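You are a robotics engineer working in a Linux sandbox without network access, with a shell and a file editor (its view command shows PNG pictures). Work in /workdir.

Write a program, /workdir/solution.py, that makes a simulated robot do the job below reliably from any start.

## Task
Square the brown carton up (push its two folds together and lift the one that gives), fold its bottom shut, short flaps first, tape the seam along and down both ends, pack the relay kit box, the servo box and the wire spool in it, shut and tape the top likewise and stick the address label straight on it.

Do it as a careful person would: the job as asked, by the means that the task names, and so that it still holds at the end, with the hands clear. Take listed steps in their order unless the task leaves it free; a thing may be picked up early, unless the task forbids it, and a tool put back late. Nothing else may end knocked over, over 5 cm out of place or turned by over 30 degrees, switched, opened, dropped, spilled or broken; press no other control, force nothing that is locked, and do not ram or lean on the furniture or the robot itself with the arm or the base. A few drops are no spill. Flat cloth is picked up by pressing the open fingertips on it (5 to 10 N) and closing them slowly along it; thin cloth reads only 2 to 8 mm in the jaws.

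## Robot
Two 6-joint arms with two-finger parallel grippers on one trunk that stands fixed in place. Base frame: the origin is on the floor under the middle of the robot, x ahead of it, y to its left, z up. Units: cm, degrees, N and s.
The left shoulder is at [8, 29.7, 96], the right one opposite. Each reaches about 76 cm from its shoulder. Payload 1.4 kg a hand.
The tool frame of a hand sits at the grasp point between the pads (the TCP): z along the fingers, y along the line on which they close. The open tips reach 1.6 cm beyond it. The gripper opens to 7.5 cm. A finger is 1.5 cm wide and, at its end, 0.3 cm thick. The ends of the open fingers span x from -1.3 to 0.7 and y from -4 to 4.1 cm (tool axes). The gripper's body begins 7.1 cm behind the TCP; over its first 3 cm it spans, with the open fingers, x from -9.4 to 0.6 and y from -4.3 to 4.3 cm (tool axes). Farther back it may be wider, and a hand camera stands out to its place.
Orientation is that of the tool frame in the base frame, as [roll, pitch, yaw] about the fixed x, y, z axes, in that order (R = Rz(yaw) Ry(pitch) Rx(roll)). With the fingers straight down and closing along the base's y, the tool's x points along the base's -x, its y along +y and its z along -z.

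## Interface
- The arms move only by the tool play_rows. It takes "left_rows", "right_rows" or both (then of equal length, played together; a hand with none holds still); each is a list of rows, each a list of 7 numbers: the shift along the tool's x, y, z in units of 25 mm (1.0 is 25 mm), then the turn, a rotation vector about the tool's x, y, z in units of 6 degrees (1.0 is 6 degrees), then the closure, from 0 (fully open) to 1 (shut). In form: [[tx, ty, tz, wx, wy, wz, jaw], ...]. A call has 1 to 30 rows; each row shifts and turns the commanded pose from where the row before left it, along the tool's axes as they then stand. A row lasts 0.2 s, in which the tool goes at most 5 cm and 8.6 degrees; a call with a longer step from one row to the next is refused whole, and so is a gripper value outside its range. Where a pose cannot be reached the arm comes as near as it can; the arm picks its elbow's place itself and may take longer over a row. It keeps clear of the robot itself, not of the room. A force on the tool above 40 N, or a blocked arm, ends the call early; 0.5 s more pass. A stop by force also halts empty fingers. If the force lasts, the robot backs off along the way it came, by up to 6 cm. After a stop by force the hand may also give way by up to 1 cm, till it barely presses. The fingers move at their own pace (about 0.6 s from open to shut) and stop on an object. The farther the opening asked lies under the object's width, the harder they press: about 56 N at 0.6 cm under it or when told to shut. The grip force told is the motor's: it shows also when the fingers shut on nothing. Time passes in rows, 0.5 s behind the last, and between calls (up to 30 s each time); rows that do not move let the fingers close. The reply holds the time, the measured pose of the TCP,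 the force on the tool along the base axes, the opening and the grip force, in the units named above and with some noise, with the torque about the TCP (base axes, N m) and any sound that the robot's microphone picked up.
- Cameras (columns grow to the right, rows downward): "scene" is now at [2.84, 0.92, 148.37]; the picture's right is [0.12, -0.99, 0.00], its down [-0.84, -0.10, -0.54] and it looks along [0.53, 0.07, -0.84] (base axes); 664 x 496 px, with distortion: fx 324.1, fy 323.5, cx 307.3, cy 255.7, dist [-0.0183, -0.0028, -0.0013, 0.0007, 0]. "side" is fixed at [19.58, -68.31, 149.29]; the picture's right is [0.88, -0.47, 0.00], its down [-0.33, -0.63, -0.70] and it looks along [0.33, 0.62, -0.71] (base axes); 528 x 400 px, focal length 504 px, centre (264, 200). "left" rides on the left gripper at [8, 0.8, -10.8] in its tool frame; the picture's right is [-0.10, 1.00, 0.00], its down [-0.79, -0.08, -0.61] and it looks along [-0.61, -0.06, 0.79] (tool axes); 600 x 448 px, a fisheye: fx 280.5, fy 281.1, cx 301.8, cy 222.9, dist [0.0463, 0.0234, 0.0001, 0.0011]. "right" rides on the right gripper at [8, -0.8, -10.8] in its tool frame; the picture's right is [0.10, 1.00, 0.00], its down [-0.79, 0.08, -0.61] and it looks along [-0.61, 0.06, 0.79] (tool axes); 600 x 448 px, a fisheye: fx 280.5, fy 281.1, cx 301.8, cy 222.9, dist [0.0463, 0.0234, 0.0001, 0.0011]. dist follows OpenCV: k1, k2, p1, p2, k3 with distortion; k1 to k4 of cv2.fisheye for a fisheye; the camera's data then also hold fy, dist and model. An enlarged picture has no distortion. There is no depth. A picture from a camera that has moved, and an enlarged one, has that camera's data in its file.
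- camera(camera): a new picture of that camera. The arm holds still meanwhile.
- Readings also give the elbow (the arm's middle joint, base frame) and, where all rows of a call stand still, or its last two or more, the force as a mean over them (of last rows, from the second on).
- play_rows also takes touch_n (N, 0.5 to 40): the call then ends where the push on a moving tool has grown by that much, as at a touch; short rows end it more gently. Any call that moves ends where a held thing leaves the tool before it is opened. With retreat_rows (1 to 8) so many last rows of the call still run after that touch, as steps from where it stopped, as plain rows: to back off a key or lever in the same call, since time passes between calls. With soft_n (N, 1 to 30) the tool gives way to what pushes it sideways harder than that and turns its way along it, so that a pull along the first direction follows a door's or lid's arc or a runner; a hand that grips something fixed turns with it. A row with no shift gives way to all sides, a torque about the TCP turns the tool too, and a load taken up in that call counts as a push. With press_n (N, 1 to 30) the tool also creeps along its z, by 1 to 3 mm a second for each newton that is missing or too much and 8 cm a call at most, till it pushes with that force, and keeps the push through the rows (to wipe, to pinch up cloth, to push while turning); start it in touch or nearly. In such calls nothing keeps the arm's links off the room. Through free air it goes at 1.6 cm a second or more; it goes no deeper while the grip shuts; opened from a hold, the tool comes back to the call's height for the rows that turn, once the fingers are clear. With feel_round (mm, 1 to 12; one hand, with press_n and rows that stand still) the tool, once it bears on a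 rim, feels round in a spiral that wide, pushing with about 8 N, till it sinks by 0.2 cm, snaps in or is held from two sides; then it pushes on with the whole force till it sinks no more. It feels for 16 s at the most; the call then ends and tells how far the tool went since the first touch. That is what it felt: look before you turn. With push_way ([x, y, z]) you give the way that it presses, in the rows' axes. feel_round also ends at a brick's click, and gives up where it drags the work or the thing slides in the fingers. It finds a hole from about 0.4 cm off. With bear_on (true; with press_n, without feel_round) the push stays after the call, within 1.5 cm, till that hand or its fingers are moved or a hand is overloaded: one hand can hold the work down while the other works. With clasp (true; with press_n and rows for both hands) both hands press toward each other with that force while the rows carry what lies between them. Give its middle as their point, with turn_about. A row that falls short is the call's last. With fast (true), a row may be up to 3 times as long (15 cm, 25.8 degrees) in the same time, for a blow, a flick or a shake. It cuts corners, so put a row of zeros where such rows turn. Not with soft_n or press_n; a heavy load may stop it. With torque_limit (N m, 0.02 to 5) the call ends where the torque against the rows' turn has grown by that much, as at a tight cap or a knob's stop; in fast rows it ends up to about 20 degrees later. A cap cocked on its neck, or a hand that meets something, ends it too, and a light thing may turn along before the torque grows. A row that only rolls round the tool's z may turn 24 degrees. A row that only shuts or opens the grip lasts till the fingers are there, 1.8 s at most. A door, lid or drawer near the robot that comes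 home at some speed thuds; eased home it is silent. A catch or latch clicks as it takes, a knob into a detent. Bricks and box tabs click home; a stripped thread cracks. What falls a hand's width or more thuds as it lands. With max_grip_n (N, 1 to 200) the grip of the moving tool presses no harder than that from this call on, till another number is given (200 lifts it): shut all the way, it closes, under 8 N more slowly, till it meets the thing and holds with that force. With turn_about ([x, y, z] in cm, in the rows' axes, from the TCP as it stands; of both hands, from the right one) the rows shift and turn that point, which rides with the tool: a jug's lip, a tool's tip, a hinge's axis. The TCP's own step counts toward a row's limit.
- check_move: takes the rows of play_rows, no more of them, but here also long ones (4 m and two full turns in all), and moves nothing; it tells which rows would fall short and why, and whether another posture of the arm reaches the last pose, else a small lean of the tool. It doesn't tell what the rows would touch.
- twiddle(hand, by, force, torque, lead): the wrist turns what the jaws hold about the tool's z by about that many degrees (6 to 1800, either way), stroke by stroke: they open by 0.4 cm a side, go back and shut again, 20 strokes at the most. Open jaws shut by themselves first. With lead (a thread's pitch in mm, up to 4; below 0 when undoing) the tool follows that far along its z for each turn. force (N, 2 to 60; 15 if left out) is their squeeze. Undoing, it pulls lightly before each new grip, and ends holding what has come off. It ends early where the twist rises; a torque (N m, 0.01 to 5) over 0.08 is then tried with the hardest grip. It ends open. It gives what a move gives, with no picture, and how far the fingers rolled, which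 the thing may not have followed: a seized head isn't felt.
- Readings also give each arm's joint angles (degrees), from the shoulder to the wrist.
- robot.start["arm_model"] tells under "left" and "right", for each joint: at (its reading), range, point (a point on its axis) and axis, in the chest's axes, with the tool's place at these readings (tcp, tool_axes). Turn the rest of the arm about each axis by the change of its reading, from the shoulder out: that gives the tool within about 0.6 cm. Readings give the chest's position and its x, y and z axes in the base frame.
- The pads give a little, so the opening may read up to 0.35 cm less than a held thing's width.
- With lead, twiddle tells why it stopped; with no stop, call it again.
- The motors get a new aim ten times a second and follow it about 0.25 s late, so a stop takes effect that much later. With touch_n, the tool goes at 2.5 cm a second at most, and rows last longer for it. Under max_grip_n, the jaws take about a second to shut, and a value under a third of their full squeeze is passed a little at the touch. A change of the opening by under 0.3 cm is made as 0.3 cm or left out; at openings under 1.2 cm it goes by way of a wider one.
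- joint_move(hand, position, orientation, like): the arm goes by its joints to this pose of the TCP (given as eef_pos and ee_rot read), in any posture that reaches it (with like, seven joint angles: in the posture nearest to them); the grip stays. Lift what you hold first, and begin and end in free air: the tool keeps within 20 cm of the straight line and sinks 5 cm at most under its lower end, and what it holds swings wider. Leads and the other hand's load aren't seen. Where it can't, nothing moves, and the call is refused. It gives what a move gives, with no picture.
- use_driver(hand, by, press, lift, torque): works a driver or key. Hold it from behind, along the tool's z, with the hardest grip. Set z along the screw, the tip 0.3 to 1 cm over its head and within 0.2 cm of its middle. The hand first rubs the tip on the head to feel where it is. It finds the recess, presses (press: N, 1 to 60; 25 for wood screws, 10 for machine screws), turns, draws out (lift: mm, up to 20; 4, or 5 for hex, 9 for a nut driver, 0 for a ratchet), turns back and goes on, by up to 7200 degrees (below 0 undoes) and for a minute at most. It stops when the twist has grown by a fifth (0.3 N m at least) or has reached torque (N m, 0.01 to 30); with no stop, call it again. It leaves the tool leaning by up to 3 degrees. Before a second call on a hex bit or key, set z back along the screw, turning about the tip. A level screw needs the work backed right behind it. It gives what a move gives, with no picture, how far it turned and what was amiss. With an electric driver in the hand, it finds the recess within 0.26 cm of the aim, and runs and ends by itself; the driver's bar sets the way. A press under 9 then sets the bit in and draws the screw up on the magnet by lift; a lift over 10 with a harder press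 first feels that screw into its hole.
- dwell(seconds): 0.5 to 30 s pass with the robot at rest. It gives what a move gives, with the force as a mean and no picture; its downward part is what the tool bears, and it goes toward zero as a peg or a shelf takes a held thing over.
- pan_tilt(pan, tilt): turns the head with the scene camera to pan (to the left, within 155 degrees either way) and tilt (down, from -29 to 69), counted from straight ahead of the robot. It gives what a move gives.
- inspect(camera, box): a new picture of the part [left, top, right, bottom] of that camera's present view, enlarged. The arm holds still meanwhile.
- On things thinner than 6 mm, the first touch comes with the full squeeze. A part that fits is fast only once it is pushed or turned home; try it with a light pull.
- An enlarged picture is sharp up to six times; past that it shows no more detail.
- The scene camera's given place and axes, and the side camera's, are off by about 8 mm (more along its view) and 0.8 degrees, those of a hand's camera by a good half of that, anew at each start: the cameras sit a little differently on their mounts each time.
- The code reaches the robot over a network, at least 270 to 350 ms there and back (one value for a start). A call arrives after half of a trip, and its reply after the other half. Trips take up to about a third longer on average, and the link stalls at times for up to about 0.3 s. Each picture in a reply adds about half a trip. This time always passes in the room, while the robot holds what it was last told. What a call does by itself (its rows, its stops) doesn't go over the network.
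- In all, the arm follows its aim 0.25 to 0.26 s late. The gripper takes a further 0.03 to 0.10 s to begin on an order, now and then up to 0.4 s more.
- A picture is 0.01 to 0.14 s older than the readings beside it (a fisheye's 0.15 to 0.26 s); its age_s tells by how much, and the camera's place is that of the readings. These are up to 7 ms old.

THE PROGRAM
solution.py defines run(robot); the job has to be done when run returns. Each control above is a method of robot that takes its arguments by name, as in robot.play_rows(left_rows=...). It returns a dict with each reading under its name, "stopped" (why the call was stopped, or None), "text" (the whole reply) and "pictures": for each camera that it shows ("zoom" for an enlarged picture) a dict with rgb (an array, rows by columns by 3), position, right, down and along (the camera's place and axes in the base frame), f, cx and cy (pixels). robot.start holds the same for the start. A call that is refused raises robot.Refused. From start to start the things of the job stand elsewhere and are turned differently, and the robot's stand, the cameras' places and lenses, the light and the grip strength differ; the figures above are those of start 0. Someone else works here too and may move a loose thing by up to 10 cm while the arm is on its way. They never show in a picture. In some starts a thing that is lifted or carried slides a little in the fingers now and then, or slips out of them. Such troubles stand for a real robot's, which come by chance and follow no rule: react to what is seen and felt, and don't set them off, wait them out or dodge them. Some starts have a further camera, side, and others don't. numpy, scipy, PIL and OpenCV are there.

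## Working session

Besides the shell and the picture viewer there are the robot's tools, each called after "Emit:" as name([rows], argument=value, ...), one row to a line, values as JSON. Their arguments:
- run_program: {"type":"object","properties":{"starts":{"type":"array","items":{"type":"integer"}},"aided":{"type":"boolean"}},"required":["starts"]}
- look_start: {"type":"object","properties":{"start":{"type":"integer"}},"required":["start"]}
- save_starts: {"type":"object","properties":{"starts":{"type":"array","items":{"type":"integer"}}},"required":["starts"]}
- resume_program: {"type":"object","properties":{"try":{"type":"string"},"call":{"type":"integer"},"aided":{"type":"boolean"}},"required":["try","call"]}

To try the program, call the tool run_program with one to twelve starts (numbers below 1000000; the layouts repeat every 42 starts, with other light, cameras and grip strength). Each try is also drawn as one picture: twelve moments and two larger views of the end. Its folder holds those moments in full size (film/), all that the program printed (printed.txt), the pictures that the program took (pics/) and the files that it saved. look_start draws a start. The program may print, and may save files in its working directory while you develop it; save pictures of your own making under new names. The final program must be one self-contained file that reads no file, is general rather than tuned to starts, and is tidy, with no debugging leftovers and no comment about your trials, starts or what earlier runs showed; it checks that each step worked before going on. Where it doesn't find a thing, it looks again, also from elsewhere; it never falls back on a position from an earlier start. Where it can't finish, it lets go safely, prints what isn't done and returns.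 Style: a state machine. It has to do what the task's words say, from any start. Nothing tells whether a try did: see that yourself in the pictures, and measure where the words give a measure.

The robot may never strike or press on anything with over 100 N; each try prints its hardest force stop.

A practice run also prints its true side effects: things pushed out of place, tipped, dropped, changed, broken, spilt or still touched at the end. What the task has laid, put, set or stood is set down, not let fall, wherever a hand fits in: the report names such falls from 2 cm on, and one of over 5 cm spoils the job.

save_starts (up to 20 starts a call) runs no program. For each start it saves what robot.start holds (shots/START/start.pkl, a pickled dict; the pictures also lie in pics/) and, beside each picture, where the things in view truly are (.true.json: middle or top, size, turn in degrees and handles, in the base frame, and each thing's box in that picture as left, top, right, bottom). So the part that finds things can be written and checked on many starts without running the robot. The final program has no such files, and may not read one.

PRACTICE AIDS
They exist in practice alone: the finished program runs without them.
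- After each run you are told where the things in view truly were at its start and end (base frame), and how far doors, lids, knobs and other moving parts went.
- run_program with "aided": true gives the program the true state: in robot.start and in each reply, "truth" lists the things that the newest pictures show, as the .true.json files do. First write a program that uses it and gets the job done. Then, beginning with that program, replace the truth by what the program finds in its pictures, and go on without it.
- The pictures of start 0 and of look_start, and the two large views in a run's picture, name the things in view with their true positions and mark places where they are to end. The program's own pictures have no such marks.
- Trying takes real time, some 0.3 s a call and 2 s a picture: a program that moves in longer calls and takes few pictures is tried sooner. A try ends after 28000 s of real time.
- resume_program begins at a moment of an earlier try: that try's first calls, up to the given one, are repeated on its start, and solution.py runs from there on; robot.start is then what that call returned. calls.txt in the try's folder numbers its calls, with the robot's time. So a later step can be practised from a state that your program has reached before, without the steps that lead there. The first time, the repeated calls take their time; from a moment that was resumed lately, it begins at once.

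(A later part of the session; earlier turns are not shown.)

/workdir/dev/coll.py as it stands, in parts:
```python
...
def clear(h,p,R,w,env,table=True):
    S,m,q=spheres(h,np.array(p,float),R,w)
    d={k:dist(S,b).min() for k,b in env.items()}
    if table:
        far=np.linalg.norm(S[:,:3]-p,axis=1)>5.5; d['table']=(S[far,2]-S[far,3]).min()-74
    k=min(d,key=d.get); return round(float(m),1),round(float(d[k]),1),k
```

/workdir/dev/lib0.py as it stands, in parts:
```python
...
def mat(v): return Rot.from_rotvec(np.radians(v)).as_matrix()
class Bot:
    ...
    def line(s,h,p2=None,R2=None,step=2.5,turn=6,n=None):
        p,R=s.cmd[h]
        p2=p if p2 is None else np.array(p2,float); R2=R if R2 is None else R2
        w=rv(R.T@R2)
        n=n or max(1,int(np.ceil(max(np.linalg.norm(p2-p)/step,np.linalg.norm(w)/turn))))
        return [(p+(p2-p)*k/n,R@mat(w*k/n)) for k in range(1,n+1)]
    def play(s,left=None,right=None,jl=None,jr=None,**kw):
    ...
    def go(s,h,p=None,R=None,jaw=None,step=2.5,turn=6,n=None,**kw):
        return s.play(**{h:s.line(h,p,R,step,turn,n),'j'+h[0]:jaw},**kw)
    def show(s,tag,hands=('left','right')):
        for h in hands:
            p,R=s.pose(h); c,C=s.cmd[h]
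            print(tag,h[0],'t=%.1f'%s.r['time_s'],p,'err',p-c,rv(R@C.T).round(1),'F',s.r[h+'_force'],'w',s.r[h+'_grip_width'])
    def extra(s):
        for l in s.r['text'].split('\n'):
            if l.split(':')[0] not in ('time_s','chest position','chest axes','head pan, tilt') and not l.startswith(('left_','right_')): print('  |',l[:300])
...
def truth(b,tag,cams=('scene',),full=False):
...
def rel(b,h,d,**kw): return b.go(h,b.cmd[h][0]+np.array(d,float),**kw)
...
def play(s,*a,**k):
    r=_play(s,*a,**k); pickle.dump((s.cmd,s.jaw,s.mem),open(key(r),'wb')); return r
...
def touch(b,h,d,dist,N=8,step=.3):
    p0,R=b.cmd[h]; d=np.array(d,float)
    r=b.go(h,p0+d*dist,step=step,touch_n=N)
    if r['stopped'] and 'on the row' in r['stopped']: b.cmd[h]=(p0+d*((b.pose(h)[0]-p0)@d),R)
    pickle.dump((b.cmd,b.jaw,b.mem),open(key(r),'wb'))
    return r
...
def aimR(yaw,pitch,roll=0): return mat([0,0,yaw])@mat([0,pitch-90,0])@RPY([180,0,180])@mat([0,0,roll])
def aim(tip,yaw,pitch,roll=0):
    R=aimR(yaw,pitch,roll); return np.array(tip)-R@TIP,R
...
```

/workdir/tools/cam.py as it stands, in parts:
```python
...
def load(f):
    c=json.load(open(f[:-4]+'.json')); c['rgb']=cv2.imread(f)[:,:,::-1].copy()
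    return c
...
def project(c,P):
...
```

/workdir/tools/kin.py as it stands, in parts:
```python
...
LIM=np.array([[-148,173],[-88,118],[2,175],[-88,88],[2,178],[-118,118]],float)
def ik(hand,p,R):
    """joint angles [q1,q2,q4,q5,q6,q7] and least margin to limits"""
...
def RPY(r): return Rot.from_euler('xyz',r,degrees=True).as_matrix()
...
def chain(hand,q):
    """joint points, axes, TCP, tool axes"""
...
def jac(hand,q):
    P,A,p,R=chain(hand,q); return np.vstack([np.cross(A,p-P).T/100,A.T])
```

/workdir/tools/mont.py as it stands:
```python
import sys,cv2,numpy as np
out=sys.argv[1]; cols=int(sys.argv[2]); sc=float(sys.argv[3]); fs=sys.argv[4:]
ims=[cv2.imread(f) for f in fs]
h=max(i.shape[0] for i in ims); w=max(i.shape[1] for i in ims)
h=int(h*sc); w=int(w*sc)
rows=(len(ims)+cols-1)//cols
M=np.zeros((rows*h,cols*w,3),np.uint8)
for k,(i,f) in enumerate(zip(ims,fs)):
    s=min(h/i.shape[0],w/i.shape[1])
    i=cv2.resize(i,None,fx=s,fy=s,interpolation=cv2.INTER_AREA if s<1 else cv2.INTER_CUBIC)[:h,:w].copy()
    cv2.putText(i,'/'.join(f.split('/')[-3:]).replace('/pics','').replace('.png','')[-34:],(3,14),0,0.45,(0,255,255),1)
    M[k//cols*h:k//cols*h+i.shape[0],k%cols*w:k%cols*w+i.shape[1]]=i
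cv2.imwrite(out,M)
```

```bash
cd /workdir; cat >> dev/lib0.py <<'E'
def gunG(psi,e):  # columns u,v,w
    return mat([0,0,psi])@mat([0,e,0])@np.array([[1,0,0],[0,0,1],[0,-1,0.]]).T
def gripR(beta,flip=1):  # tool axes in gun axes
    s,c=np.sin(np.radians(beta)),np.cos(np.radians(beta)); z=np.array([s,0,-c]); y=np.array([0,flip,0.]); return np.c_[np.cross(y,z),y,z]
def gun(roller,psi,e,beta=45,flip=1,ug=3.):
    G=gunG(psi,e); return np.array(roller)+G@np.array([ug-23.45,2.2,0]),G@gripR(beta,flip)
E
cat > /tmp/scan.py <<'E'
import sys; sys.path.insert(0,'/workdir/dev')
from lib0 import *
def path(c,psi,top,e1=78,e2=45,e3=65):
    d=np.array([np.cos(np.radians(psi)),np.sin(np.radians(psi)),0]); c=np.array([*c,top]); Z=np.array([0,0,1])
    return [(c+12*d-4*Z,e1),(c+12*d+Z,e1),(c+10*d+1.2*Z,60),(c-10*d+1.2*Z,e2),(c-12*d-7*Z,e2),(c-12*d-7*Z,e3)]
for beta,flip in ((0,-1),(30,1),(45,1),(55,1),(65,1),(30,-1)):
  for top in (92,84.8):
    res=[]
    for psi in range(-90,91,15):
      for x in range(34,56,4):
        for y in range(-26,10,4):
            m=min(ik('right',*gun(p,psi,e,beta,flip))[1] for p,e in path((x,y),psi,top))
            res.append((round(float(m)),psi,x,y))
    res.sort(reverse=True); print(beta,flip,top,res[:5],'n>5:',sum(r[0]>5 for r in res))
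    print('     best per psi',[(psi,max(r for r in res if r[1]==psi)[0]) for psi in range(-90,91,15)])
E
python3 /tmp/scan.py
```

```text
0 -1 92 [(50, -60, 54, 2), (49, -60, 54, 6), (46, -60, 50, 2), (45, -60, 54, -2), (45, -60, 50, 6)] n>5: 259
     best per psi [(-90, 41), (-75, 43), (-60, 50), (-45, 43), (-30, 34), (-15, 29), (0, 16), (15, 7), (30, -1), (45, -55), (60, -61), (75, -46), (90, -30)]
0 -1 84.8 [(41, -60, 54, 6), (39, -60, 54, 2), (38, -60, 50, 6), (36, -60, 50, 2), (36, -75, 54, -2)] n>5: 170
     best per psi [(-90, 33), (-75, 36), (-60, 41), (-45, 31), (-30, 19), (-15, 10), (0, 1), (15, -3), (30, -13), (45, -46), (60, -47), (75, -35), (90, -18)]
30 1 92 [(8, 0, 38, -14), (6, 15, 34, -6), (6, 0, 42, -10), (4, 15, 34, -2), (4, -15, 42, -22)] n>5: 3
     best per psi [(-90, -36), (-75, -38), (-60, -40), (-45, -27), (-30, -8), (-15, 4), (0, 8), (15, 6), (30, -15), (45, -35), (60, -44), (75, -48), (90, -32)]
30 1 84.8 [(8, 0, 42, -18), (5, -15, 42, -26), (4, 15, 38, -10), (2, -15, 46, -26), (0, 15, 38, -6)] n>5: 1
     best per psi [(-90, -36), (-75, -38), (-60, -40), (-45, -27), (-30, -8), (-15, 5), (0, 8), (15, 4), (30, -3), (45, -19), (60, -40), (75, -34), (90, -19)]
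45 1 92 [(-2, 15, 34, -6), (-3, 0, 42, -10), (-4, 0, 42, -14), (-5, 0, 38, -14), (-5, -15, 46, -22)] n>5: 0
     best per psi [(-90, -35), (-75, -36), (-60, -33), (-45, -29), (-30, -12), (-15, -5), (0, -3), (15, -2), (30, -17), (45, -32), (60, -44), (75, -47), (90, -33)]
45 1 84.8 [(7, 0, 42, -18), (6, 15, 38, -10), (6, -15, 42, -26), (2, 15, 38, -6), (2, -15, 46, -26)] n>5: 3
     best per psi [(-90, -35), (-75, -36), (-60, -33), (-45, -29), (-30, -8), (-15, 6), (0, 7), (15, 6), (30, -3), (45, -14), (60, -23), (75, -38), (90, -33)]
55 1 92 [(-2, -15, 42, -26), (-10, 0, 42, -14), (-11, 0, 42, -18), (-11, -15, 46, -22), (-12, 15, 38, -10)] n>5: 0
     best per psi [(-90, -43), (-75, -40), (-60, -30), (-45, -36), (-30, -20), (-15, -2), (0, -10), (15, -12), (30, -17), (45, -29), (60, -37), (75, -43), (90, -30)]
55 1 84.8 [(6, 0, 42, -18), (4, 15, 38, -10), (2, -15, 46, -26), (0, 0, 42, -22), (-1, 15, 38, -6)] n>5: 1
     best per psi [(-90, -36), (-75, -40), (-60, -30), (-45, -36), (-30, -14), (-15, 2), (0, 6), (15, 4), (30, -3), (45, -11), (60, -19), (75, -28), (90, -30)]
65 1 92 [(-16, 15, 38, -10), (-16, 0, 42, -18), (-17, 0, 42, -22), (-19, 30, 34, -6), (-20, 15, 38, -6)] n>5: 0
     best per psi [(-90, -46), (-75, -44), (-60, -30), (-45, -33), (-30, -32), (-15, -21), (0, -16), (15, -16), (30, -19), (45, -26), (60, -33), (75, -38), (90, -26)]
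65 1 84.8 [(-2, 30, 34, -2), (-2, 0, 42, -22), (-3, -15, 46, -26), (-4, 30, 34, -6), (-5, 30, 38, -14)] n>5: 0
     best per psi [(-90, -41), (-75, -44), (-60, -30), (-45, -33), (-30, -22), (-15, -3), (0, -2), (15, -5), (30, -2), (45, -9), (60, -16), (75, -21), (90, -26)]
30 -1 92 [(46, -60, 54, -26), (45, -15, 38, 6), (45, -30, 46, 2), (45, -30, 46, -2), (45, -45, 50, -14)] n>5: 199
     best per psi [(-90, 27), (-75, 36), (-60, 46), (-45, 45), (-30, 45), (-15, 45), (0, 34), (15, 0), (30, -24), (45, -45), (60, -53), (75, -46), (90, -32)]
30 -1 84.8 [(52, -30, 50, 2), (51, -30, 50, 6), (48, -30, 50, -2), (48, -45, 54, -10), (47, -30, 46, 2)] n>5: 234
     best per psi [(-90, 27), (-75, 36), (-60, 45), (-45, 48), (-30, 52), (-15, 43), (0, 23), (15, 6), (30, -6), (45, -40), (60, -51), (75, -45), (90, -31)]
```

```bash
cd /workdir; cat > /tmp/scan2.py <<'E'
import sys; sys.path.insert(0,'/workdir/dev')
from lib0 import *
for cx,cy,yaw in ((44,-44,-8),(49,-38,26),(54,-41,-2),(53,-43,15),(45.9,-45.1,2),(12,-59,-33)):
    G=mat([0,0,yaw]); h=np.array([cx,cy,76.7])+G@[-9.4+3,-1.8,0]
    print(cx,cy,yaw,[(b,(lambda q:None if q is None else int(q[5]))(ik('right',h,G@gripR(b,-1))[0])) for b in (-45,-30,-15,0,15,30,45,60)])
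E
python3 /tmp/scan2.py; python3 - <<'E'
import json,glob
seen={}
for s in range(44):
    for f in glob.glob(f'/workdir/shots/{s}/pics/*.true.json'):
        for t in json.load(open(f))['things']:
            if 'gun' in t['name']: seen[s]=(t['centre'][:2],t['yaw'])
print(seen)
E
```

```text
44 -44 -8 [(-45, 170), (-30, 166), (-15, 163), (0, 160), (15, 157), (30, 156), (45, 158), (60, 162)]
49 -38 26 [(-45, 152), (-30, 144), (-15, 136), (0, 131), (15, 126), (30, 124), (45, 125), (60, 131)]
54 -41 -2 [(-45, None), (-30, 168), (-15, 165), (0, 163), (15, 162), (30, 162), (45, 163), (60, 167)]
53 -43 15 [(-45, None), (-30, 150), (-15, 144), (0, 139), (15, 136), (30, 135), (45, 137), (60, 145)]
45.9 -45.1 2 [(-45, 162), (-30, 157), (-15, 151), (0, 147), (15, 144), (30, 142), (45, 144), (60, 150)]
12 -59 -33 [(-45, 144), (-30, 133), (-15, 123), (0, 113), (15, 104), (30, 96), (45, 88), (60, 79)]
{6: ([44.3, -43.6], -8.0), 19: ([49.0, -37.7], 26.0), 21: ([12.0, -59.2], -33.0), 24: ([54.0, -40.7], -2.0), 43: ([52.6, -43.1], 15.0)}
```

```bash
cd /workdir
cat runs/021_start11/calls.txt | sed -n '6,11p'
cat > solution.py <<'E'
import sys; sys.path.insert(0,'/workdir/dev')
from lib0 import *
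from coll import *
BE=20
def g(p,psi,e): return gun(p,psi,e,BE,-1)
def run(robot):
    b=Bot(robot)
    b.cmd['right']=(np.array([40,-47.1,82.6]),aimR(2,90))
    G=mat([0,0,57]); h=np.array([49.1,-43.6,76.6])+G@[-9.2,-3.2,0]
    b.go('right',h+[0,0,5],aimR(57,90)); b.go('right',h,step=1); b.go('right',jaw=0,n=4); rel(b,'right',[0,0,8])
    T=truth(b,'turned',('scene',),full='red'); t=T['red tape gun']; G=mat([0,0,t['yaw']+4])
    h=np.array(t['handles'][0])+G@[2.8,-.3,-.2]
    b.go('right',None,aimR(-30,90)); b.go('right',h+[0,0,8]-3*G[:,0],G@gripR(BE,-1)); b.go('right',h,step=1.5); b.show('at',['right'])
    b.go('right',jaw=1,n=5); b.show('grip',['right']); rel(b,'right',[0,0,10],step=1.5)
    truth(b,'up',('scene',),full='red')
    b.play(b.line('left',*aim([44,-1,80],-45,60)),b.line('right',*g([52,-22,84],-20,45)),jl=1)
    touch(b,'left',[0,0,-1],6,10); b.show('pin')
    truth(b,'up',('scene',),full='red')
    r=touch(b,'right',[0,0,-1],10,8); b.show('down',['right']); b.extra()
    truth(b,'down',('scene','side'),full='red')
if __name__=='__main__':
    G=mat([0,0,57]); h=np.array([49.1,-43.6,76.6])+G@[-9.2,-3.2,0]
    print(ik('right',h,aimR(57,90)),ik('right',h,G@gripR(BE,-1)))
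    for p in ([52,-22,84],[52,-22,76],[38,-17,76]):
        for e in (45,80,150): print(ik('right',*g(p,-20,e)))
E
python3 solution.py
```

```text
6 6.1 s camera
7 8.4 s play_rows
8 11.1 s play_rows
9 12.7 s play_rows
10 14.4 s play_rows
11 14.7 s camera
(array([-24.16,  56.78,  69.92,  53.3 ,  90.  , -81.16]), np.float64(34.7020546870913)) (array([-41.46,  60.34,  69.15,  53.57,  70.23,  81.01]), np.float64(34.42857780762076))
(array([  3.86, -19.79, 149.7 , -18.  ,  40.4 , -63.81]), np.float64(25.295236159175573))
(array([ -6.28,  14.46,  93.12,  32.63,  26.  , -57.81]), np.float64(23.99767186411856))
(None, np.float64(-102.38919734444906))
(array([  3.86,  -1.65, 160.43, -46.86,  40.4 , -63.81]), np.float64(14.574652621360912))
(array([ -6.28,  18.26, 106.87,  15.08,  26.  , -57.81]), np.float64(23.99767186411856))
(None, np.float64(-100.99176143307169))
(array([ 37.43, -53.25, 182.76, -24.81,  72.42, -51.31]), np.float64(-7.756700492186241))
(array([  1.86, -13.67, 142.6 ,   0.83,  31.78, -45.89]), np.float64(29.784063122311046))
(None, np.float64(-24.25546976325347))
```

```bash
cd /workdir; sed -i 's/aim(\[44,-1,80\],-45,60)/aim([42,0,80],-60,55)/; s/g(\[52,-22,84\]/g([55,-17,84]/' solution.py; python3 - <<'E'
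import sys; sys.path.insert(0,'/workdir'); from solution import *
print(clear('left',*aim([42,0,75],-60,55),0,ENV11), ik('right',*g([55,-17,76],-20,45)),ik('right',*g([42,-12,76],-20,45)))
E
```

```text
(65.4, 2.3, 'servo') (array([ 14.33,   6.99, 152.79, -51.43,  50.24, -58.75]), np.float64(22.214341921847762)) (array([ 42.62, -14.04, 173.42, -55.03,  77.45, -49.96]), np.float64(1.5849715136381235))
```

Emit:
resume_program(try="runs/021_start11", call=10, aided=true)

```text
start 11: the program ran to its end; ended at 50 s after 17 calls; force stops 0; side effects: post gun is still touched; picture: runs/023_start11/film.png
truly, at the start (base frame, cm): brown carton middle [44.5, -8.5, 74.2], turned -90.0 degrees; relay kit box middle [50.6, 24.2, 75.5], turned -28.0 degrees; brown carton inside top [40.0, -8.5, 81.8], turned -90.0 degrees; servo box middle [30.6, 17.1, 75.7], turned 8.0 degrees; wire spool middle [39.3, 26.0, 75.6], turned 77.0 degrees; address label middle [55.5, 12.5, 81.5], turned -90.0 degrees; brown carton left bottom flap middle [36.0, -5.5, 74.8], turned to 0.0 degrees (shut 90.0, open 0.0); brown carton front bottom flap middle [35.6, -8.5, 74.2], turned to 0.0 degrees (shut 90.0, open 0.0); brown carton left wall middle [44.5, -5.5, 74.8], turned to 2.0 degrees (shut 90.0, open 0.0); brown carton back bottom flap middle [35.6, -23.5, 75.1], turned to 0.0 degrees (shut 90.0, open 0.0); brown carton right bottom flap middle [36.0, -26.5, 74.4], turned to -0.0 degrees (shut 90.0, open 0.0); brown carton back wall middle [44.5, -23.5, 75.1], turned to 178.0 degrees (shut 90.0, open 0.0); brown carton left top flap middle [53.0, -5.5, 74.8], turned to 0.0 degrees (shut 90.0, open 0.0); brown carton right wall middle [44.5, -26.5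, 74.4], turned to 2.0 degrees (shut 90.0, open 0.0); brown carton front top flap middle [53.4, -8.5, 74.2], turned to 0.0 degrees (shut 90.0, open 0.0); label feeder middle [58.1, 12.5, 77.7], turned -90.0 degrees
truly, at the end (base frame, cm): brown carton middle [44.5, -8.5, 74.2], turned -90.0 degrees; relay kit box middle [50.6, 24.2, 75.5], turned -28.0 degrees; brown carton inside top [40.0, -8.5, 81.8], turned -90.0 degrees; servo box middle [30.6, 17.1, 75.7], turned 8.0 degrees; wire spool middle [39.3, 26.0, 75.6], turned 77.0 degrees; address label middle [55.5, 12.5, 81.5], turned -90.0 degrees; red tape gun middle [49.6, -37.8, 88.5], turned 30.0 degrees; brown carton left bottom flap middle [36.0, -5.5, 74.8], turned to 0.0 degrees (shut 90.0, open 0.0); brown carton left wall middle [44.5, -5.5, 74.8], turned to 2.0 degrees (shut 90.0, open 0.0); brown carton front bottom flap middle [35.6, -8.5, 74.2], turned to 0.0 degrees (shut 90.0, open 0.0); label feeder middle [58.1, 12.5, 77.7], turned -90.0 degrees; brown carton left top flap middle [53.0, -5.5, 74.8], turned to 0.0 degrees (shut 90.0, open 0.0); brown carton right wall middle [44.5, -26.5, 74.4], turned to 2.0 degrees (shut 90.0, open 0.0); brown carton right bottom flap middle [36.0, -26.5, 74.4], turned to -0.0 degrees (shut 90.0, open 0.0); brown carton back wall middle [44.5, -23.5, 75.1], turned to 178.0 degrees (shut 90.0, open 0.0); brown carton front top flap middle [53.4, -8.5, 74.2], turned to 0.0 degrees (shut 90.0, open 0.0)
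truly, parts that move: brown carton left bottom flap turns from 90 (shut) to 0 (open) degrees: 0 at the start, 0 to 0 on the way, 0 at the end; brown carton front bottom flap turns from 90 (shut) to 0 (open) degrees: 0 at the start, 0 to 0 on the way, 0 at the end; brown carton left wall turns from 90 (shut) to 0 (open) degrees: 2 at the start, 2 to 2 on the way, 2 at the end; brown carton back bottom flap turns from 90 (shut) to 0 (open) degrees: 0 at the start, 0 to 0 on the way, 0 at the end; brown carton right bottom flap turns from 90 (shut) to 0 (open) degrees: -0 at the start, -0 to -0 on the way, -0 at the end; brown carton back wall turns from 90 (shut) to 0 (open) degrees: 178 at the start, 178 to 178 on the way, 178 at the end; brown carton left top flap turns from 90 (shut) to 0 (open) degrees: 0 at the start, 0 to 0 on the way, 0 at the end; brown carton right wall turns from 90 (shut) to 0 (open) degrees: 2 at the start, 2 to 2 on the way, 2 at the end
NO SAVED STATE
turned t=23  rw:2 rtf:-0 rbf:-0 bw:178 btf:0 lbf:0 bbf:0 lw:2 C [44.5, -8.5, 74.2] yaw -90.0 tilt 0
     {'name': 'red tape gun', 'centre': [48.8, -46.6, 76.9], 'size': [30.7, 12.5, 5.8], 'yaw': 53.0, 'tilt': 0, 'foot_top_z': [74.0, 79.8], 'handles': [[44.5, -55.2, 76.9]]}
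at r t=33.8 [ 45.94 -53.1   76.84] err [-0.34 -0.08  0.14] [-0.2  0.6  0.5] F [-1.3, -0.2, 1.7] w 7.49
grip r t=36.1 [ 46.12 -53.19  76.74] err [-0.16 -0.17  0.04] [-0.5  0.2  0.4] F [-0.8, 0.5, 4.3] w 2.2
up t=38  rw:2 rtf:-0 rbf:-0 bw:178 lbf:0 btf:0 bbf:0 lw:2 C [44.5, -8.5, 74.2] yaw -90.0 tilt 0
     {'name': 'red tape gun', 'centre': [48.7, -47.3, 85.1], 'size': [30.7, 12.5, 5.8], 'yaw': 54.0, 'tilt': 3, 'foot_top_z': [81.4, 88.9], 'handles': [[44.7, -55.9, 85.6]]}
pin l t=46.4 [38.21  7.45 80.32] err [-3.33  6.66  5.01] [ 6.4 10.4 19.7] F [-0.2, 0.6, 2.8] w 0.0
pin r t=46.4 [ 44.58 -41.68  89.3 ] err [  1.71 -29.09 -10.72] [-56.9 -46.9  69.2] F [5.1, -5.3, -5.8] w 2.17
up t=46  lbf:0 lw:2 fbf:0 ltf:0 rw:2 rtf:-0 rbf:-0 bw:178 C [44.5, -8.5, 74.2] yaw -90.0 tilt 0
     {'name': 'red tape gun', 'centre': [50.0, -37.6, 89.5], 'size': [30.7, 12.5, 5.8], 'yaw': 29.0, 'tilt': 29, 'foot_top_z': [82.8, 96.1], 'handles': [[42.5, -43.4, 89.3]]}
STOP stopped in row 3 (right hand): the force on the tool changed by as much as was asked; the 
down r t=48.5 [ 44.21 -42.08  88.67] err [  1.34 -29.49   0.  ] [-57.  -45.2  71.5] F [7.3, -5.3, -4.1] w 2.17
  | right joints allow a turn about the tool's z of: [0.0, -100.0]
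  | stopped in row 3 (right hand): the force on the tool changed by as much as was asked; the commanded pose now lies on the row's line, as far along as the tool got
down t=48  lbf:0 lw:2 fbf:0 ltf:0 rw:2 rbf:-0 rtf:-0 bw:178 ftf:0 C [44.5, -8.5, 74.2] yaw -90.0 tilt 0
     {'name': 'red tape gun', 'centre': [49.6, -37.8, 88.5], 'size': [30.7, 12.5, 5.8], 'yaw': 30.0, 'tilt': 29, 'foot_top_z': [81.4, 95.7], 'handles': [[42.2, -43.8, 88.8]]}
```

```bash
cd /workdir
cat > dev/lib1.py <<'E'
import numpy as np, pickle, sys, os, re, glob
from scipy.spatial.transform import Rotation as Rot
sys.path.insert(0,'/workdir/tools')
from kin import ik, RPY, frame, chain, jac, LIM
import cam as _cam
np.set_printoptions(precision=2,suppress=True,linewidth=170)
def rv(R): return np.degrees(Rot.from_matrix(R).as_rotvec())
def mat(v): return Rot.from_rotvec(np.radians(v)).as_matrix()
A=lambda *v: np.array(v,float)
X,Y,Z=np.eye(3); TIP=A(0,0,1.6); HH=('left','right')
KP=A(280,280,280,13.5,13.5,13.5)
def startno():
    m=re.search(r'start(\d+)',os.getcwd()); return int(m.group(1)) if m else 0
def variant(): return startno()//42
def sig(r): return np.r_[r['time_s']/5,r['left_eef_pos'],r['right_eef_pos'],r['left_grip_width'],r['right_grip_width']]
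def lerp(a,b,n): 
    w=rv(a[1].T@b[1]); return [(a[0]+(b[0]-a[0])*k/n,a[1]@mat(w*k/n)) for k in range(1,n+1)]
def nsteps(a,b,step,turn): return max(1,int(np.ceil(max(np.linalg.norm(b[0]-a[0])/step,np.linalg.norm(rv(a[1].T@b[1]))/turn))))
class Bot:
    def __init__(s,robot):
        s.robot=robot; s.r=robot.start; s.mem={}
        s.cmd={h:s.pose(h) for h in HH}
        s.jaw={h:(1.0 if s.r[h+'_grip_force']>3 else float(np.clip(1-s.r[h+'_grip_width']/7.5,0,1))) for h in HH}
        if s.r['time_s']>0:
            best=(.6,None)
            for f in glob.glob('/workdir/runs/*_start%d/state.pkl'%startno()):
                with open(f,'rb') as fh:
                    while True:
                        try: e=pickle.load(fh)
                        except EOFError: break
                        d=np.abs(e[0]-sig(s.r)).max()
                        if d<=best[0]: best=(d,e)
            if best[1]: s.cmd,s.jaw,s.mem=best[1][1:]
            else: print('NO SAVED STATE')
    def save(s):
        with open('state.pkl','ab') as f: pickle.dump((sig(s.r),dict(s.cmd),dict(s.jaw),dict(s.mem)),f)
    def pose(s,h): return np.array(s.r[h+'_eef_pos']),RPY(s.r[h+'_ee_rot'])
    def tip(s,h,at=TIP): p,R=s.pose(h); return p+R@at
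    def line(s,h,*poses,step=2.5,turn=6,n=None):
        a=s.cmd[h]; out=[]
        for p,R in poses:
            b=(a[0] if p is None else np.array(p,float),a[1] if R is None else R)
            out+=lerp(a,b,n or nsteps(a,b,step,turn)); a=b
        return out
    def jline(s,h,*poses,step=4,turn=8):
        a=s.cmd[h]; out=[]
        for b in poses:
            b=(np.array(b[0],float),b[1]); q0,q1=ik(h,*a)[0],ik(h,*b)[0]; n=nsteps(a,b,step,turn)
            while True:
                P=[a]+[chain(h,q0+(q1-q0)*k/n)[2:] for k in range(1,n+1)]
                if all(nsteps(u,v,step,turn)==1 for u,v in zip(P,P[1:])): break
                n+=1
            out+=P[1:]; a=b
        return out
    def play(s,left=None,right=None,jl=None,jr=None,**kw):
        n=max(len(left or []),len(right or [])); a={}; paths={}
        for h,path,j in (('left',left,jl),('right',right,jr)):
            if not path: continue
            path=list(path)+[path[-1]]*(n-len(path)); p,R=s.cmd[h]; out=[]; paths[h]=[s.cmd[h]]+path
            m=min(ik(h,*x)[1] for x in path)
            if m<1: print('MARGIN',h,round(float(m),1))
            for k,(p2,R2) in enumerate(path):
                jj=s.jaw[h] if j is None else (j[min(k,len(j)-1)] if np.ndim(j) else j)
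                out.append([*map(float,R.T@(p2-p)/2.5),*map(float,rv(R.T@R2)/6),float(jj)]); p,R=p2,R2
            a[h+'_rows']=out; s.cmd[h]=(p,R); s.jaw[h]=out[-1][6]
        for k in range(0,n,30):
            s.r=s.robot.play_rows(**{x:v[k:k+30] for x,v in a.items()},**kw); st=s.r['stopped']
            short=[l for l in s.r['text'].split('\n') if 'short' in l or 'reach' in l]
            if short: print('SHORT',short[0][:250])
            if st or short:
                if st and 'as was asked' not in st: print('STOP',st[:110])
                for h in paths:
                    if st and 'on the row' in st:
                        row=k+int(re.search(r'row (\d+)',st).group(1)); u,v=paths[h][max(0,row-4)],paths[h][min(row,n)]; d=v[0]-u[0]
                        t=((s.pose(h)[0]-u[0])@d)/max(d@d,1e-9); s.cmd[h]=(u[0]+t*d,paths[h][min(row,n)][1])
                    else: s.cmd[h]=s.pose(h)
                break
        s.save(); return s.r
    def go(s,h,p=None,R=None,jaw=None,step=2.5,turn=6,n=None,**kw):
        return s.play(**{h:s.line(h,(p,R),step=step,turn=turn,n=n),'j'+h[0]:jaw},**kw)
    def jgo(s,h,*poses,jaw=None,**kw): return s.play(**{h:s.jline(h,*poses),'j'+h[0]:jaw},**kw)
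    def rel(s,h,d,**kw): return s.go(h,s.cmd[h][0]+A(*d),**kw)
    def touch(s,h,d,N=8,step=.3): return s.rel(h,d,step=step,touch_n=N)
    def show(s,tag,hands=HH):
        for h in ([hands] if isinstance(hands,str) else hands):
            p,R=s.pose(h); c,C=s.cmd[h]
            print(tag,h[0],'t=%.0f'%s.r['time_s'],p,'err',p-c,rv(R@C.T).round(1),'F',s.r[h+'_force'],'w',s.r[h+'_grip_width'])
    def extra(s):
        for l in s.r['text'].split('\n'):
            if l.split(':')[0] not in ('time_s','chest position','chest axes','head pan, tilt') and not l.startswith(('left_','right_')): print('  |',l[:200])
def tr(b,tag,cams=('scene',),full=()):
    T={}
    for c in cams:
        for t in b.robot.camera(camera=c).get('truth',[]): T[t['name']]=t
    s=tag
    for n,t in sorted(T.items()):
        if 'now' in t and abs(t['now'])>1.5 and n not in('brown carton back wall',): s+=' %s:%.0f'%(''.join(w[0] for w in n.split()[2:]),t['now'])
    c=T.get('brown carton')
    if c: s+=' C %s yaw %s tilt %s'%(c['centre'],c['yaw'],c['tilt'])
    known=('brown carton','relay','servo','wire','address','label f','leaflet','red tape gun')
    for n,t in T.items():
        if not n.startswith(known) or (full and n.startswith(full)): s+='\n     '+' '.join(str(v) for k,v in t.items() if k not in('box','size'))
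    print(s); return T
def ff(h,p,R,f,at=TIP):
    q,_=ik(h,p,R); w=np.r_[f,np.cross(R@np.array(at)/100,f)]
    return chain(h,q+np.degrees(jac(h,q).T@w/KP))[2:]
def aimR(yaw,pitch,roll=0): return mat([0,0,yaw])@mat([0,pitch-90,0])@RPY([180,0,180])@mat([0,0,roll])
def aim(tip,yaw,pitch,roll=0):
    R=aimR(yaw,pitch,roll); return np.array(tip)-R@TIP,R
def zoom(b,c,P,rad):
    pic=b.robot.camera(camera=c)['pictures'][c]
    u=_cam.project(pic,np.array(P,float)); r=rad*pic['f']/np.linalg.norm(np.array(P)-pic['position']); Hh,W=pic['rgb'].shape[:2]
    bx=[max(0,u[0]-r),max(0,u[1]-r*.75),min(W,u[0]+r),min(Hh,u[1]+r*.75)]
    return b.robot.inspect(camera=c,box=[int(v) for v in bx])
def gunG(psi,e): return mat([0,0,psi])@mat([0,e,0])@np.array([[1,0,0],[0,0,1],[0,-1,0.]]).T
def gripR(beta,flip=1):
    s,c=np.sin(np.radians(beta)),np.cos(np.radians(beta)); z=np.array([s,0,-c]); y=np.array([0,flip,0.]); return np.c_[np.cross(y,z),y,z]
def gun(roller,psi,e,beta=20,flip=-1,ug=3.):
    G=gunG(psi,e); return np.array(roller)+G@np.array([ug-23.45,2.2,0]),G@gripR(beta,flip)
E
sed -n '17,22p' runs/023_start11/calls.txt
cat > solution.py <<'E'
import sys; sys.path.insert(0,'/workdir/dev')
from lib1 import *
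def run(robot):
    b=Bot(robot)
    b.play(b.jline('left',aim([42,0,80],-60,55)),b.jline('right',(b.cmd['right'][0]+[0,8,10],b.cmd['right'][1]),gun([55,-17,88],-20,45)),jl=1)
    b.touch('left',[0,0,-7],10); b.show('pin')
    tr(b,'up',full='red')
    b.touch('right',[0,0,-14],8); b.show('down','right'); b.extra()
    tr(b,'down',('scene','side'),full='red')
    d=mat([0,0,-20])@X
    for k in range(3):
        b.rel('right',-3*d-[0,0,.3],step=.75); b.show('pull','right'); b.extra()
    tr(b,'pulled',('scene','side'),full='red'); zoom(b,'side',[50,-15,76],10)
E
```

```text
17 31.7 s play_rows
18 33.8 s play_rows
19 36.1 s play_rows
20 38.4 s play_rows
21 38.7 s camera
22 41.5 s play_rows
```

Emit:
resume_program(try="runs/023_start11", call=20, aided=true)

```text
start 11: the program ran to its end; ended at 73 s after 15 calls; force stops 0; side effects: post carton left is still touched; post gun is still touched; picture: runs/024_start11/film.png
truly, at the start (base frame, cm): brown carton middle [44.5, -8.5, 74.2], turned -90.0 degrees; relay kit box middle [50.6, 24.2, 75.5], turned -28.0 degrees; brown carton inside top [40.0, -8.5, 81.8], turned -90.0 degrees; servo box middle [30.6, 17.1, 75.7], turned 8.0 degrees; wire spool middle [39.3, 26.0, 75.6], turned 77.0 degrees; address label middle [55.5, 12.5, 81.5], turned -90.0 degrees; brown carton left bottom flap middle [36.0, -5.5, 74.8], turned to 0.0 degrees (shut 90.0, open 0.0); brown carton front bottom flap middle [35.6, -8.5, 74.2], turned to 0.0 degrees (shut 90.0, open 0.0); brown carton left wall middle [44.5, -5.5, 74.8], turned to 2.0 degrees (shut 90.0, open 0.0); brown carton back bottom flap middle [35.6, -23.5, 75.1], turned to 0.0 degrees (shut 90.0, open 0.0); brown carton right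 bottom flap middle [36.0, -26.5, 74.4], turned to -0.0 degrees (shut 90.0, open 0.0); brown carton back wall middle [44.5, -23.5, 75.1], turned to 178.0 degrees (shut 90.0, open 0.0); brown carton left top flap middle [53.0, -5.5, 74.8], turned to 0.0 degrees (shut 90.0, open 0.0); brown carton right wall middle [44.5, -26.5, 74.4], turned to 2.0 degrees (shut 90.0, open 0.0); brown carton front top flap middle [53.4, -8.5, 74.2], turned to 0.0 degrees (shut 90.0, open 0.0); label feeder middle [58.1, 12.5, 77.7], turned -90.0 degrees
truly, at the end (base frame, cm): brown carton middle [44.5, -8.6, 74.2], turned -90.0 degrees; relay kit box middle [50.6, 24.2, 75.5], turned -28.0 degrees; brown carton inside top [40.1, -8.5, 81.8], turned -90.0 degrees; servo box middle [30.6, 17.1, 75.7], turned 8.0 degrees; wire spool middle [39.3, 26.0, 75.6], turned 77.0 degrees; address label middle [55.5, 12.5, 81.5], turned -90.0 degrees; brown carton left wall middle [44.5, -5.5, 74.8], turned to 2.0 degrees (shut 90.0, open 0.0); brown carton left bottom flap middle [36.1, -5.5, 74.8], turned to 0.0 degrees (shut 90.0, open 0.0); red tape gun middle [39.2, -11.6, 90.0], turned -19.0 degrees; brown carton front bottom flap middle [35.7, -8.5, 74.2], turned to 0.1 degrees (shut 90.0, open 0.0); brown carton left top flap middle [53.0, -5.6, 74.8], turned to 0.0 degrees (shut 90.0, open 0.0); brown carton front top flap middle [53.4, -8.6, 74.2], turned to 0.0 degrees (shut 90.0, open 0.0); label feeder middle [58.1, 12.5, 77.7], turned -90.0 degrees; brown carton back bottom flap middle [35.6, -23.5, 75.1], turned to 0.0 degrees (shut 90.0, open 0.0); brown carton back wall middle [44.5, -23.5, 75.1], turned to 178.0 degrees (shut 90.0, open 0.0); brown carton right bottom flap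 middle [36.0, -26.5, 74.4], turned to -0.0 degrees (shut 90.0, open 0.0)
truly, parts that move: brown carton left bottom flap turns from 90 (shut) to 0 (open) degrees: 0 at the start, 0 to 0 on the way, 0 at the end; brown carton front bottom flap turns from 90 (shut) to 0 (open) degrees: 0 at the start, 0 to 0.1 on the way, 0.1 at the end; brown carton left wall turns from 90 (shut) to 0 (open) degrees: 2 at the start, 2 to 2 on the way, 2 at the end; brown carton back bottom flap turns from 90 (shut) to 0 (open) degrees: 0 at the start, 0 to 0 on the way, 0 at the end; brown carton right bottom flap turns from 90 (shut) to 0 (open) degrees: -0 at the start, -0 to -0 on the way, -0 at the end; brown carton back wall turns from 90 (shut) to 0 (open) degrees: 178 at the start, 178 to 178 on the way, 178 at the end; brown carton left top flap turns from 90 (shut) to 0 (open) degrees: 0 at the start, 0 to 0 on the way, 0 at the end; brown carton right wall turns from 90 (shut) to 0 (open) degrees: 2 at the start, 2 to 2 on the way, 2 at the end
NO SAVED STATE
pin l t=51 [41.42  0.92 76.88] err [-0.12  0.13  0.  ] [0.2 0.5 0.6] F [3.4, -1.9, 3.6] w 0.0
pin r t=51 [ 41.52 -13.08 103.18] err [-1.35 -0.49 -0.84] [ 2.3 11.1 -2.4] F [-0.4, -0.3, -1.3] w 2.17
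up lw:2 C [44.5, -8.5, 74.2] yaw -90.0 tilt 0
     red tape gun [45.5, -15.9, 97.5] -29.0 87 [81.0, 114.1] [[40.0, -13.1, 104.8]]
down r t=63 [ 41.94 -12.2   93.75] err [-0.93  0.39  3.73] [ 2.  -4.1 -0.5] F [-0.5, -1.3, 8.4] w 2.17
  | right joints allow a turn about the tool's z of: [170.0, -60.0]
down lw:2 rw:2 C [44.5, -8.6, 74.2] yaw -90.0 tilt 0
     red tape gun [47.6, -14.9, 90.0] -19.0 93 [74.6, 105.3] [[40.2, -12.3, 95.3]]
pull r t=66 [ 39.18 -11.18  93.63] err [-0.87  0.38  3.91] [ 1.3 -4.7 -0.5] F [3.6, -0.2, 1.7] w 2.17
  | right joints allow a turn about the tool's z of: [170.0, -60.0]
pull r t=68 [36.44 -9.93 93.76] err [-0.8   0.6   4.34] [ 1.7 -4.4 -0.5] F [3.8, -0.1, 1.5] w 2.17
  | right joints allow a turn about the tool's z of: [170.0, -70.0]
pull r t=70 [33.47 -8.74 93.92] err [-0.95  0.77  4.8 ] [ 2.7 -4.1 -0.7] F [4.3, 0.7, 0.8] w 2.17
  | right joints allow a turn about the tool's z of: [170.0, -40.0]
pulled lw:2 C [44.5, -8.6, 74.2] yaw -90.0 tilt 0
     red tape gun [39.2, -11.6, 90.0] -19.0 94 [74.7, 105.4] [[31.8, -8.9, 95.3]]
```

```bash
cd /workdir; python3 tools/mont.py view/m.png 2 1 $(ls runs/024_start11/pics/*.png | tail -4 | grep -v -e "NONE" | sed -n '1p;4p')
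```

```text
(no output)
```

View /workdir/view/m.png

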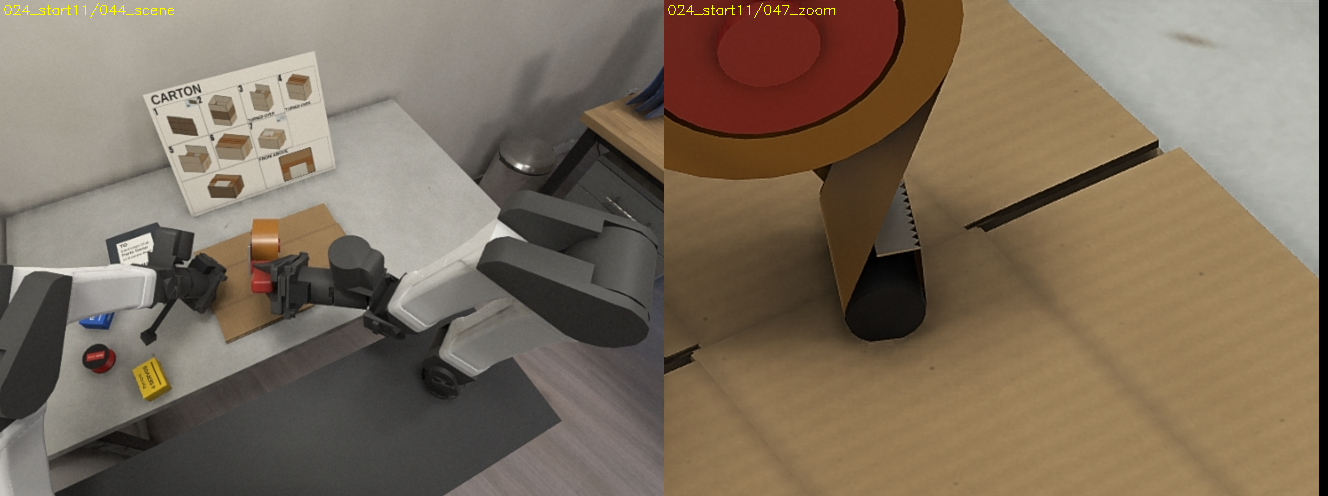

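```bash
cd /workdir; cat >> dev/lib1.py <<'E'
def dq(b,h): return ik(h,*b.cmd[h])[0]-ik(h,*b.pose(h))[0]
def gunpose(T):
    t=T['red tape gun']; d=np.array(t['centre'])-t['handles'][0]; e=np.degrees(np.arctan2(-d[2],np.hypot(d[0],d[1])))+10.8
    G=gunG(t['yaw'],e); return np.array(t['handles'][0])+G@A(23.45,-2.2,0),t['yaw'],round(e),t['tilt']
E
tail -12 runs/024_start11/calls.txt | head -8
cat > solution.py <<'E'
import sys; sys.path.insert(0,'/workdir/dev')
from lib1 import *
def run(robot):
    b=Bot(robot); d=mat([0,0,-20])@X
    def rep(tag,pic=True):
        T={t['name']:t for t in robot.camera(camera='side')['truth']}; g=gunpose(T)
        print(tag,g,'dq',dq(b,'right'),b.r['right_force'],b.r['right_torque'],[n for n in T if 'tape' in n and 'gun' not in n])
        if pic:
            pc=robot.start['pictures']['side'] if 0 else None
            zoom(b,'side',g[0]+[1,0,1],7)
    rep('start',0)
    b.rel('right',[0,0,-3.5],step=.7); b.rel('right',-2*d,step=.5); rep('hard')
    b.rel('right',[0,0,10]); b.go('right',n=3); rep('free',0)
    for e in (85,20):
        P=A(52,-17,75.3) if e>50 else A(56,-15,74.5)
        b.jgo('right',gun(P+[0,0,8],-20,e)); b.go('right',n=2); rep('free',0)
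        p,R=gun(P,-20,e); b.go('right',*ff('right',p,R,[0,0,-10],R.T@(P-p)),step=1.5); b.go('right',n=2); rep('on',0)
        b.rel('right',-4*d,step=.7); rep('e%d'%e)
        b.rel('right',[0,0,9])
E
```

```text
24 51.8 s camera
25 58.8 s play_rows
26 63.0 s play_rows
27 63.5 s camera
28 64.1 s camera
29 66.2 s play_rows
30 68.1 s play_rows
31 70.2 s play_rows
```

Emit:
resume_program(try="runs/024_start11", call=29, aided=true)

```text
start 11: the program ran to its end; ended at 104 s after 31 calls; force stops 0; side effects: post gun is still touched; picture: runs/025_start11/film.png
truly, at the start (base frame, cm): brown carton middle [44.5, -8.5, 74.2], turned -90.0 degrees; relay kit box middle [50.6, 24.2, 75.5], turned -28.0 degrees; brown carton inside top [40.0, -8.5, 81.8], turned -90.0 degrees; servo box middle [30.6, 17.1, 75.7], turned 8.0 degrees; wire spool middle [39.3, 26.0, 75.6], turned 77.0 degrees; address label middle [55.5, 12.5, 81.5], turned -90.0 degrees; brown carton left bottom flap middle [36.0, -5.5, 74.8], turned to 0.0 degrees (shut 90.0, open 0.0); brown carton front bottom flap middle [35.6, -8.5, 74.2], turned to 0.0 degrees (shut 90.0, open 0.0); brown carton left wall middle [44.5, -5.5, 74.8], turned to 2.0 degrees (shut 90.0, open 0.0); brown carton back bottom flap middle [35.6, -23.5, 75.1], turned to 0.0 degrees (shut 90.0, open 0.0); brown carton right bottom flap middle [36.0, -26.5, 74.4], turned to -0.0 degrees (shut 90.0, open 0.0); brown carton back wall middle [44.5, -23.5, 75.1], turned to 178.0 degrees (shut 90.0, open 0.0); brown carton left top flap middle [53.0, -5.5, 74.8], turned to 0.0 degrees (shut 90.0, open 0.0); brown carton right wall middle [44.5, -26.5, 74.4], turned to 2.0 degrees (shut 90.0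, open 0.0); brown carton front top flap middle [53.4, -8.5, 74.2], turned to 0.0 degrees (shut 90.0, open 0.0); label feeder middle [58.1, 12.5, 77.7], turned -90.0 degrees
truly, at the end (base frame, cm): brown carton middle [44.7, -8.7, 74.2], turned -91.0 degrees; relay kit box middle [50.6, 24.2, 75.5], turned -28.0 degrees; brown carton inside top [40.3, -8.6, 81.8], turned -91.0 degrees; servo box middle [30.6, 17.1, 75.7], turned 8.0 degrees; wire spool middle [39.3, 26.0, 75.6], turned 77.0 degrees; address label middle [55.5, 12.5, 81.5], turned -90.0 degrees; brown carton left wall middle [44.8, -5.7, 74.8], turned to 2.0 degrees (shut 90.0, open 0.0); red tape gun middle [32.3, -14.9, 91.4], turned -84.0 degrees; brown carton left bottom flap middle [36.3, -5.5, 74.8], turned to 0.2 degrees (shut 90.0, open 0.0); brown carton front bottom flap middle [35.9, -8.5, 74.2], turned to 0.1 degrees (shut 90.0, open 0.0); brown carton left top flap middle [53.3, -5.9, 74.8], turned to 0.0 degrees (shut 90.0, open 0.0); brown carton front top flap middle [53.6, -9.0, 74.2], turned to 0.1 degrees (shut 90.0, open 0.0); label feeder middle [58.1, 12.5, 77.7], turned -90.0 degrees; brown carton back bottom flap middle [35.5, -23.5, 75.1], turned to 0.5 degrees (shut 90.0, open 0.0); brown carton back wall middle [44.4, -23.7, 75.1], turned to 178.0 degrees (shut 90.0, open 0.0); brown carton right bottom flap middle [35.8, -26.5, 74.4], turned to -0.1 degrees (shut 90.0, open 0.0)
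truly, parts that move: brown carton left bottom flap turns from 90 (shut) to 0 (open) degrees: 0 at the start, 0 to 0.5 on the way, 0.2 at the end; brown carton front bottom flap turns from 90 (shut) to 0 (open) degrees: 0 at the start, 0 to 0.1 on the way, 0.1 at the end; brown carton left wall turns from 90 (shut) to 0 (open) degrees: 2 at the start, 2 to 2 on the way, 2 at the end; brown carton back bottom flap turns from 90 (shut) to 0 (open) degrees: 0 at the start, 0 to 0.5 on the way, 0.5 at the end; brown carton right bottom flap turns from 90 (shut) to 0 (open) degrees: -0 at the start, -0.1 to -0 on the way, -0.1 at the end; brown carton back wall turns from 90 (shut) to 0 (open) degrees: 178 at the start, 178 to 178 on the way, 178 at the end; brown carton left top flap turns from 90 (shut) to 0 (open) degrees: 0 at the start, 0 to 0 on the way, 0 at the end; brown carton right wall turns from 90 (shut) to 0 (open) degrees: 2 at the start, 2 to 2 on the way, 2 at the end
start (array([ 51.85, -16.52,  77.17]), -20.0, 44, 92) dq [-2.03 10.18 -1.95 -3.17 -2.52 -0.39] [4.1, -1.0, 1.7] [-0.44, -0.81, 0.12] []
hard (array([ 52.11, -15.32,  77.37]), -17.0, 38, 95) dq [-3.15 12.15 -3.46  0.15 -3.72  1.71] [3.0, -0.6, 1.7] [-0.51, -1.2, 0.13] []
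free (array([ 44.47, -15.67,  76.99]), -26.0, 58, 88) dq [ -1.14   6.54   1.63 -11.77  -1.75  -7.66] [1.1, 2.2, -6.8] [0.15, -0.05, -0.03] []
free (array([ 55.67, -18.59,  81.16]), -176.0, 95, 87) dq [ 1.45 -0.58 -0.74 -3.77 -1.06 -3.78] [-9.5, 1.9, -7.2] [-0.06, -0.11, -0.1] []
on (array([ 49.33, -17.99,  73.41]), 160.0, 89, 88) dq [  0.98   2.33  -3.34  -3.41   8.63 -12.21] [2.0, -0.7, 13.8] [0.51, 1.44, -0.04] []
e85 (array([ 45.93, -16.53,  73.43]), 162.0, 90, 88) dq [  0.88   1.97  -2.08  -4.44   8.91 -11.62] [5.9, -2.1, 9.7] [0.66, 1.24, 0.03] []
MARGIN right -0.0
MARGIN right -0.0
free (array([ 39.36, -26.9 ,  79.92]), -77.0, 23, 61) dq [ -3.24  13.31  -2.28 -18.66  -3.45  -9.82] [4.2, 2.2, -6.9] [0.37, 0.3, 0.02] []
MARGIN right -12.9
SHORT right hand out of reach, approached as far as the arm can: row 7 (row 7: joint 4 at its end (1 is at the shoulder); short by 0.9 cm and 1.0 degrees)
MARGIN right -1.9
on (array([ 38.01, -27.54,  77.07]), -78.0, 17, 59) dq [ 0.04  0.    0.01 -0.01  0.04  0.01] [-1.6, 1.5, 8.6] [-1.06, -0.14, 0.12] []
MARGIN right -8.2
SHORT right hand out of reach, approached as far as the arm can: row 6 (row 6: joint 4 at its end (1 is at the shoulder); short by 0.7 cm and 0.0 degrees)
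e20 (array([ 34.27, -26.78,  76.88]), -80.0, 17, 57) dq [0. 0. 0. 0. 0. 0.] [2.7, -1.0, -6.2] [-0.55, -0.36, 0.36] []
```

```bash
cd /workdir; python3 tools/mont.py view/m.png 3 .66 runs/025_start11/pics/*zoom.png
```

```text
(no output)
```

View /workdir/view/m.png

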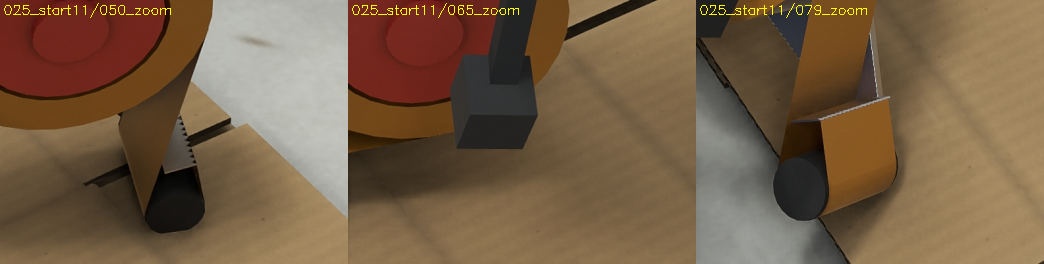

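```bash
cd /workdir
ls runs/025_start11/film; python3 tools/mont.py view/m.png 3 .66 $(ls runs/025_start11/film/*.png | tail -6)
```

```text
00_36s.png
01_45s.png
02_51s.png
03_59s.png
04_64s.png
05_70s.png
06_76s.png
07_82s.png
08_88s.png
09_94s.png
10_101s.png
11_104s.png
```

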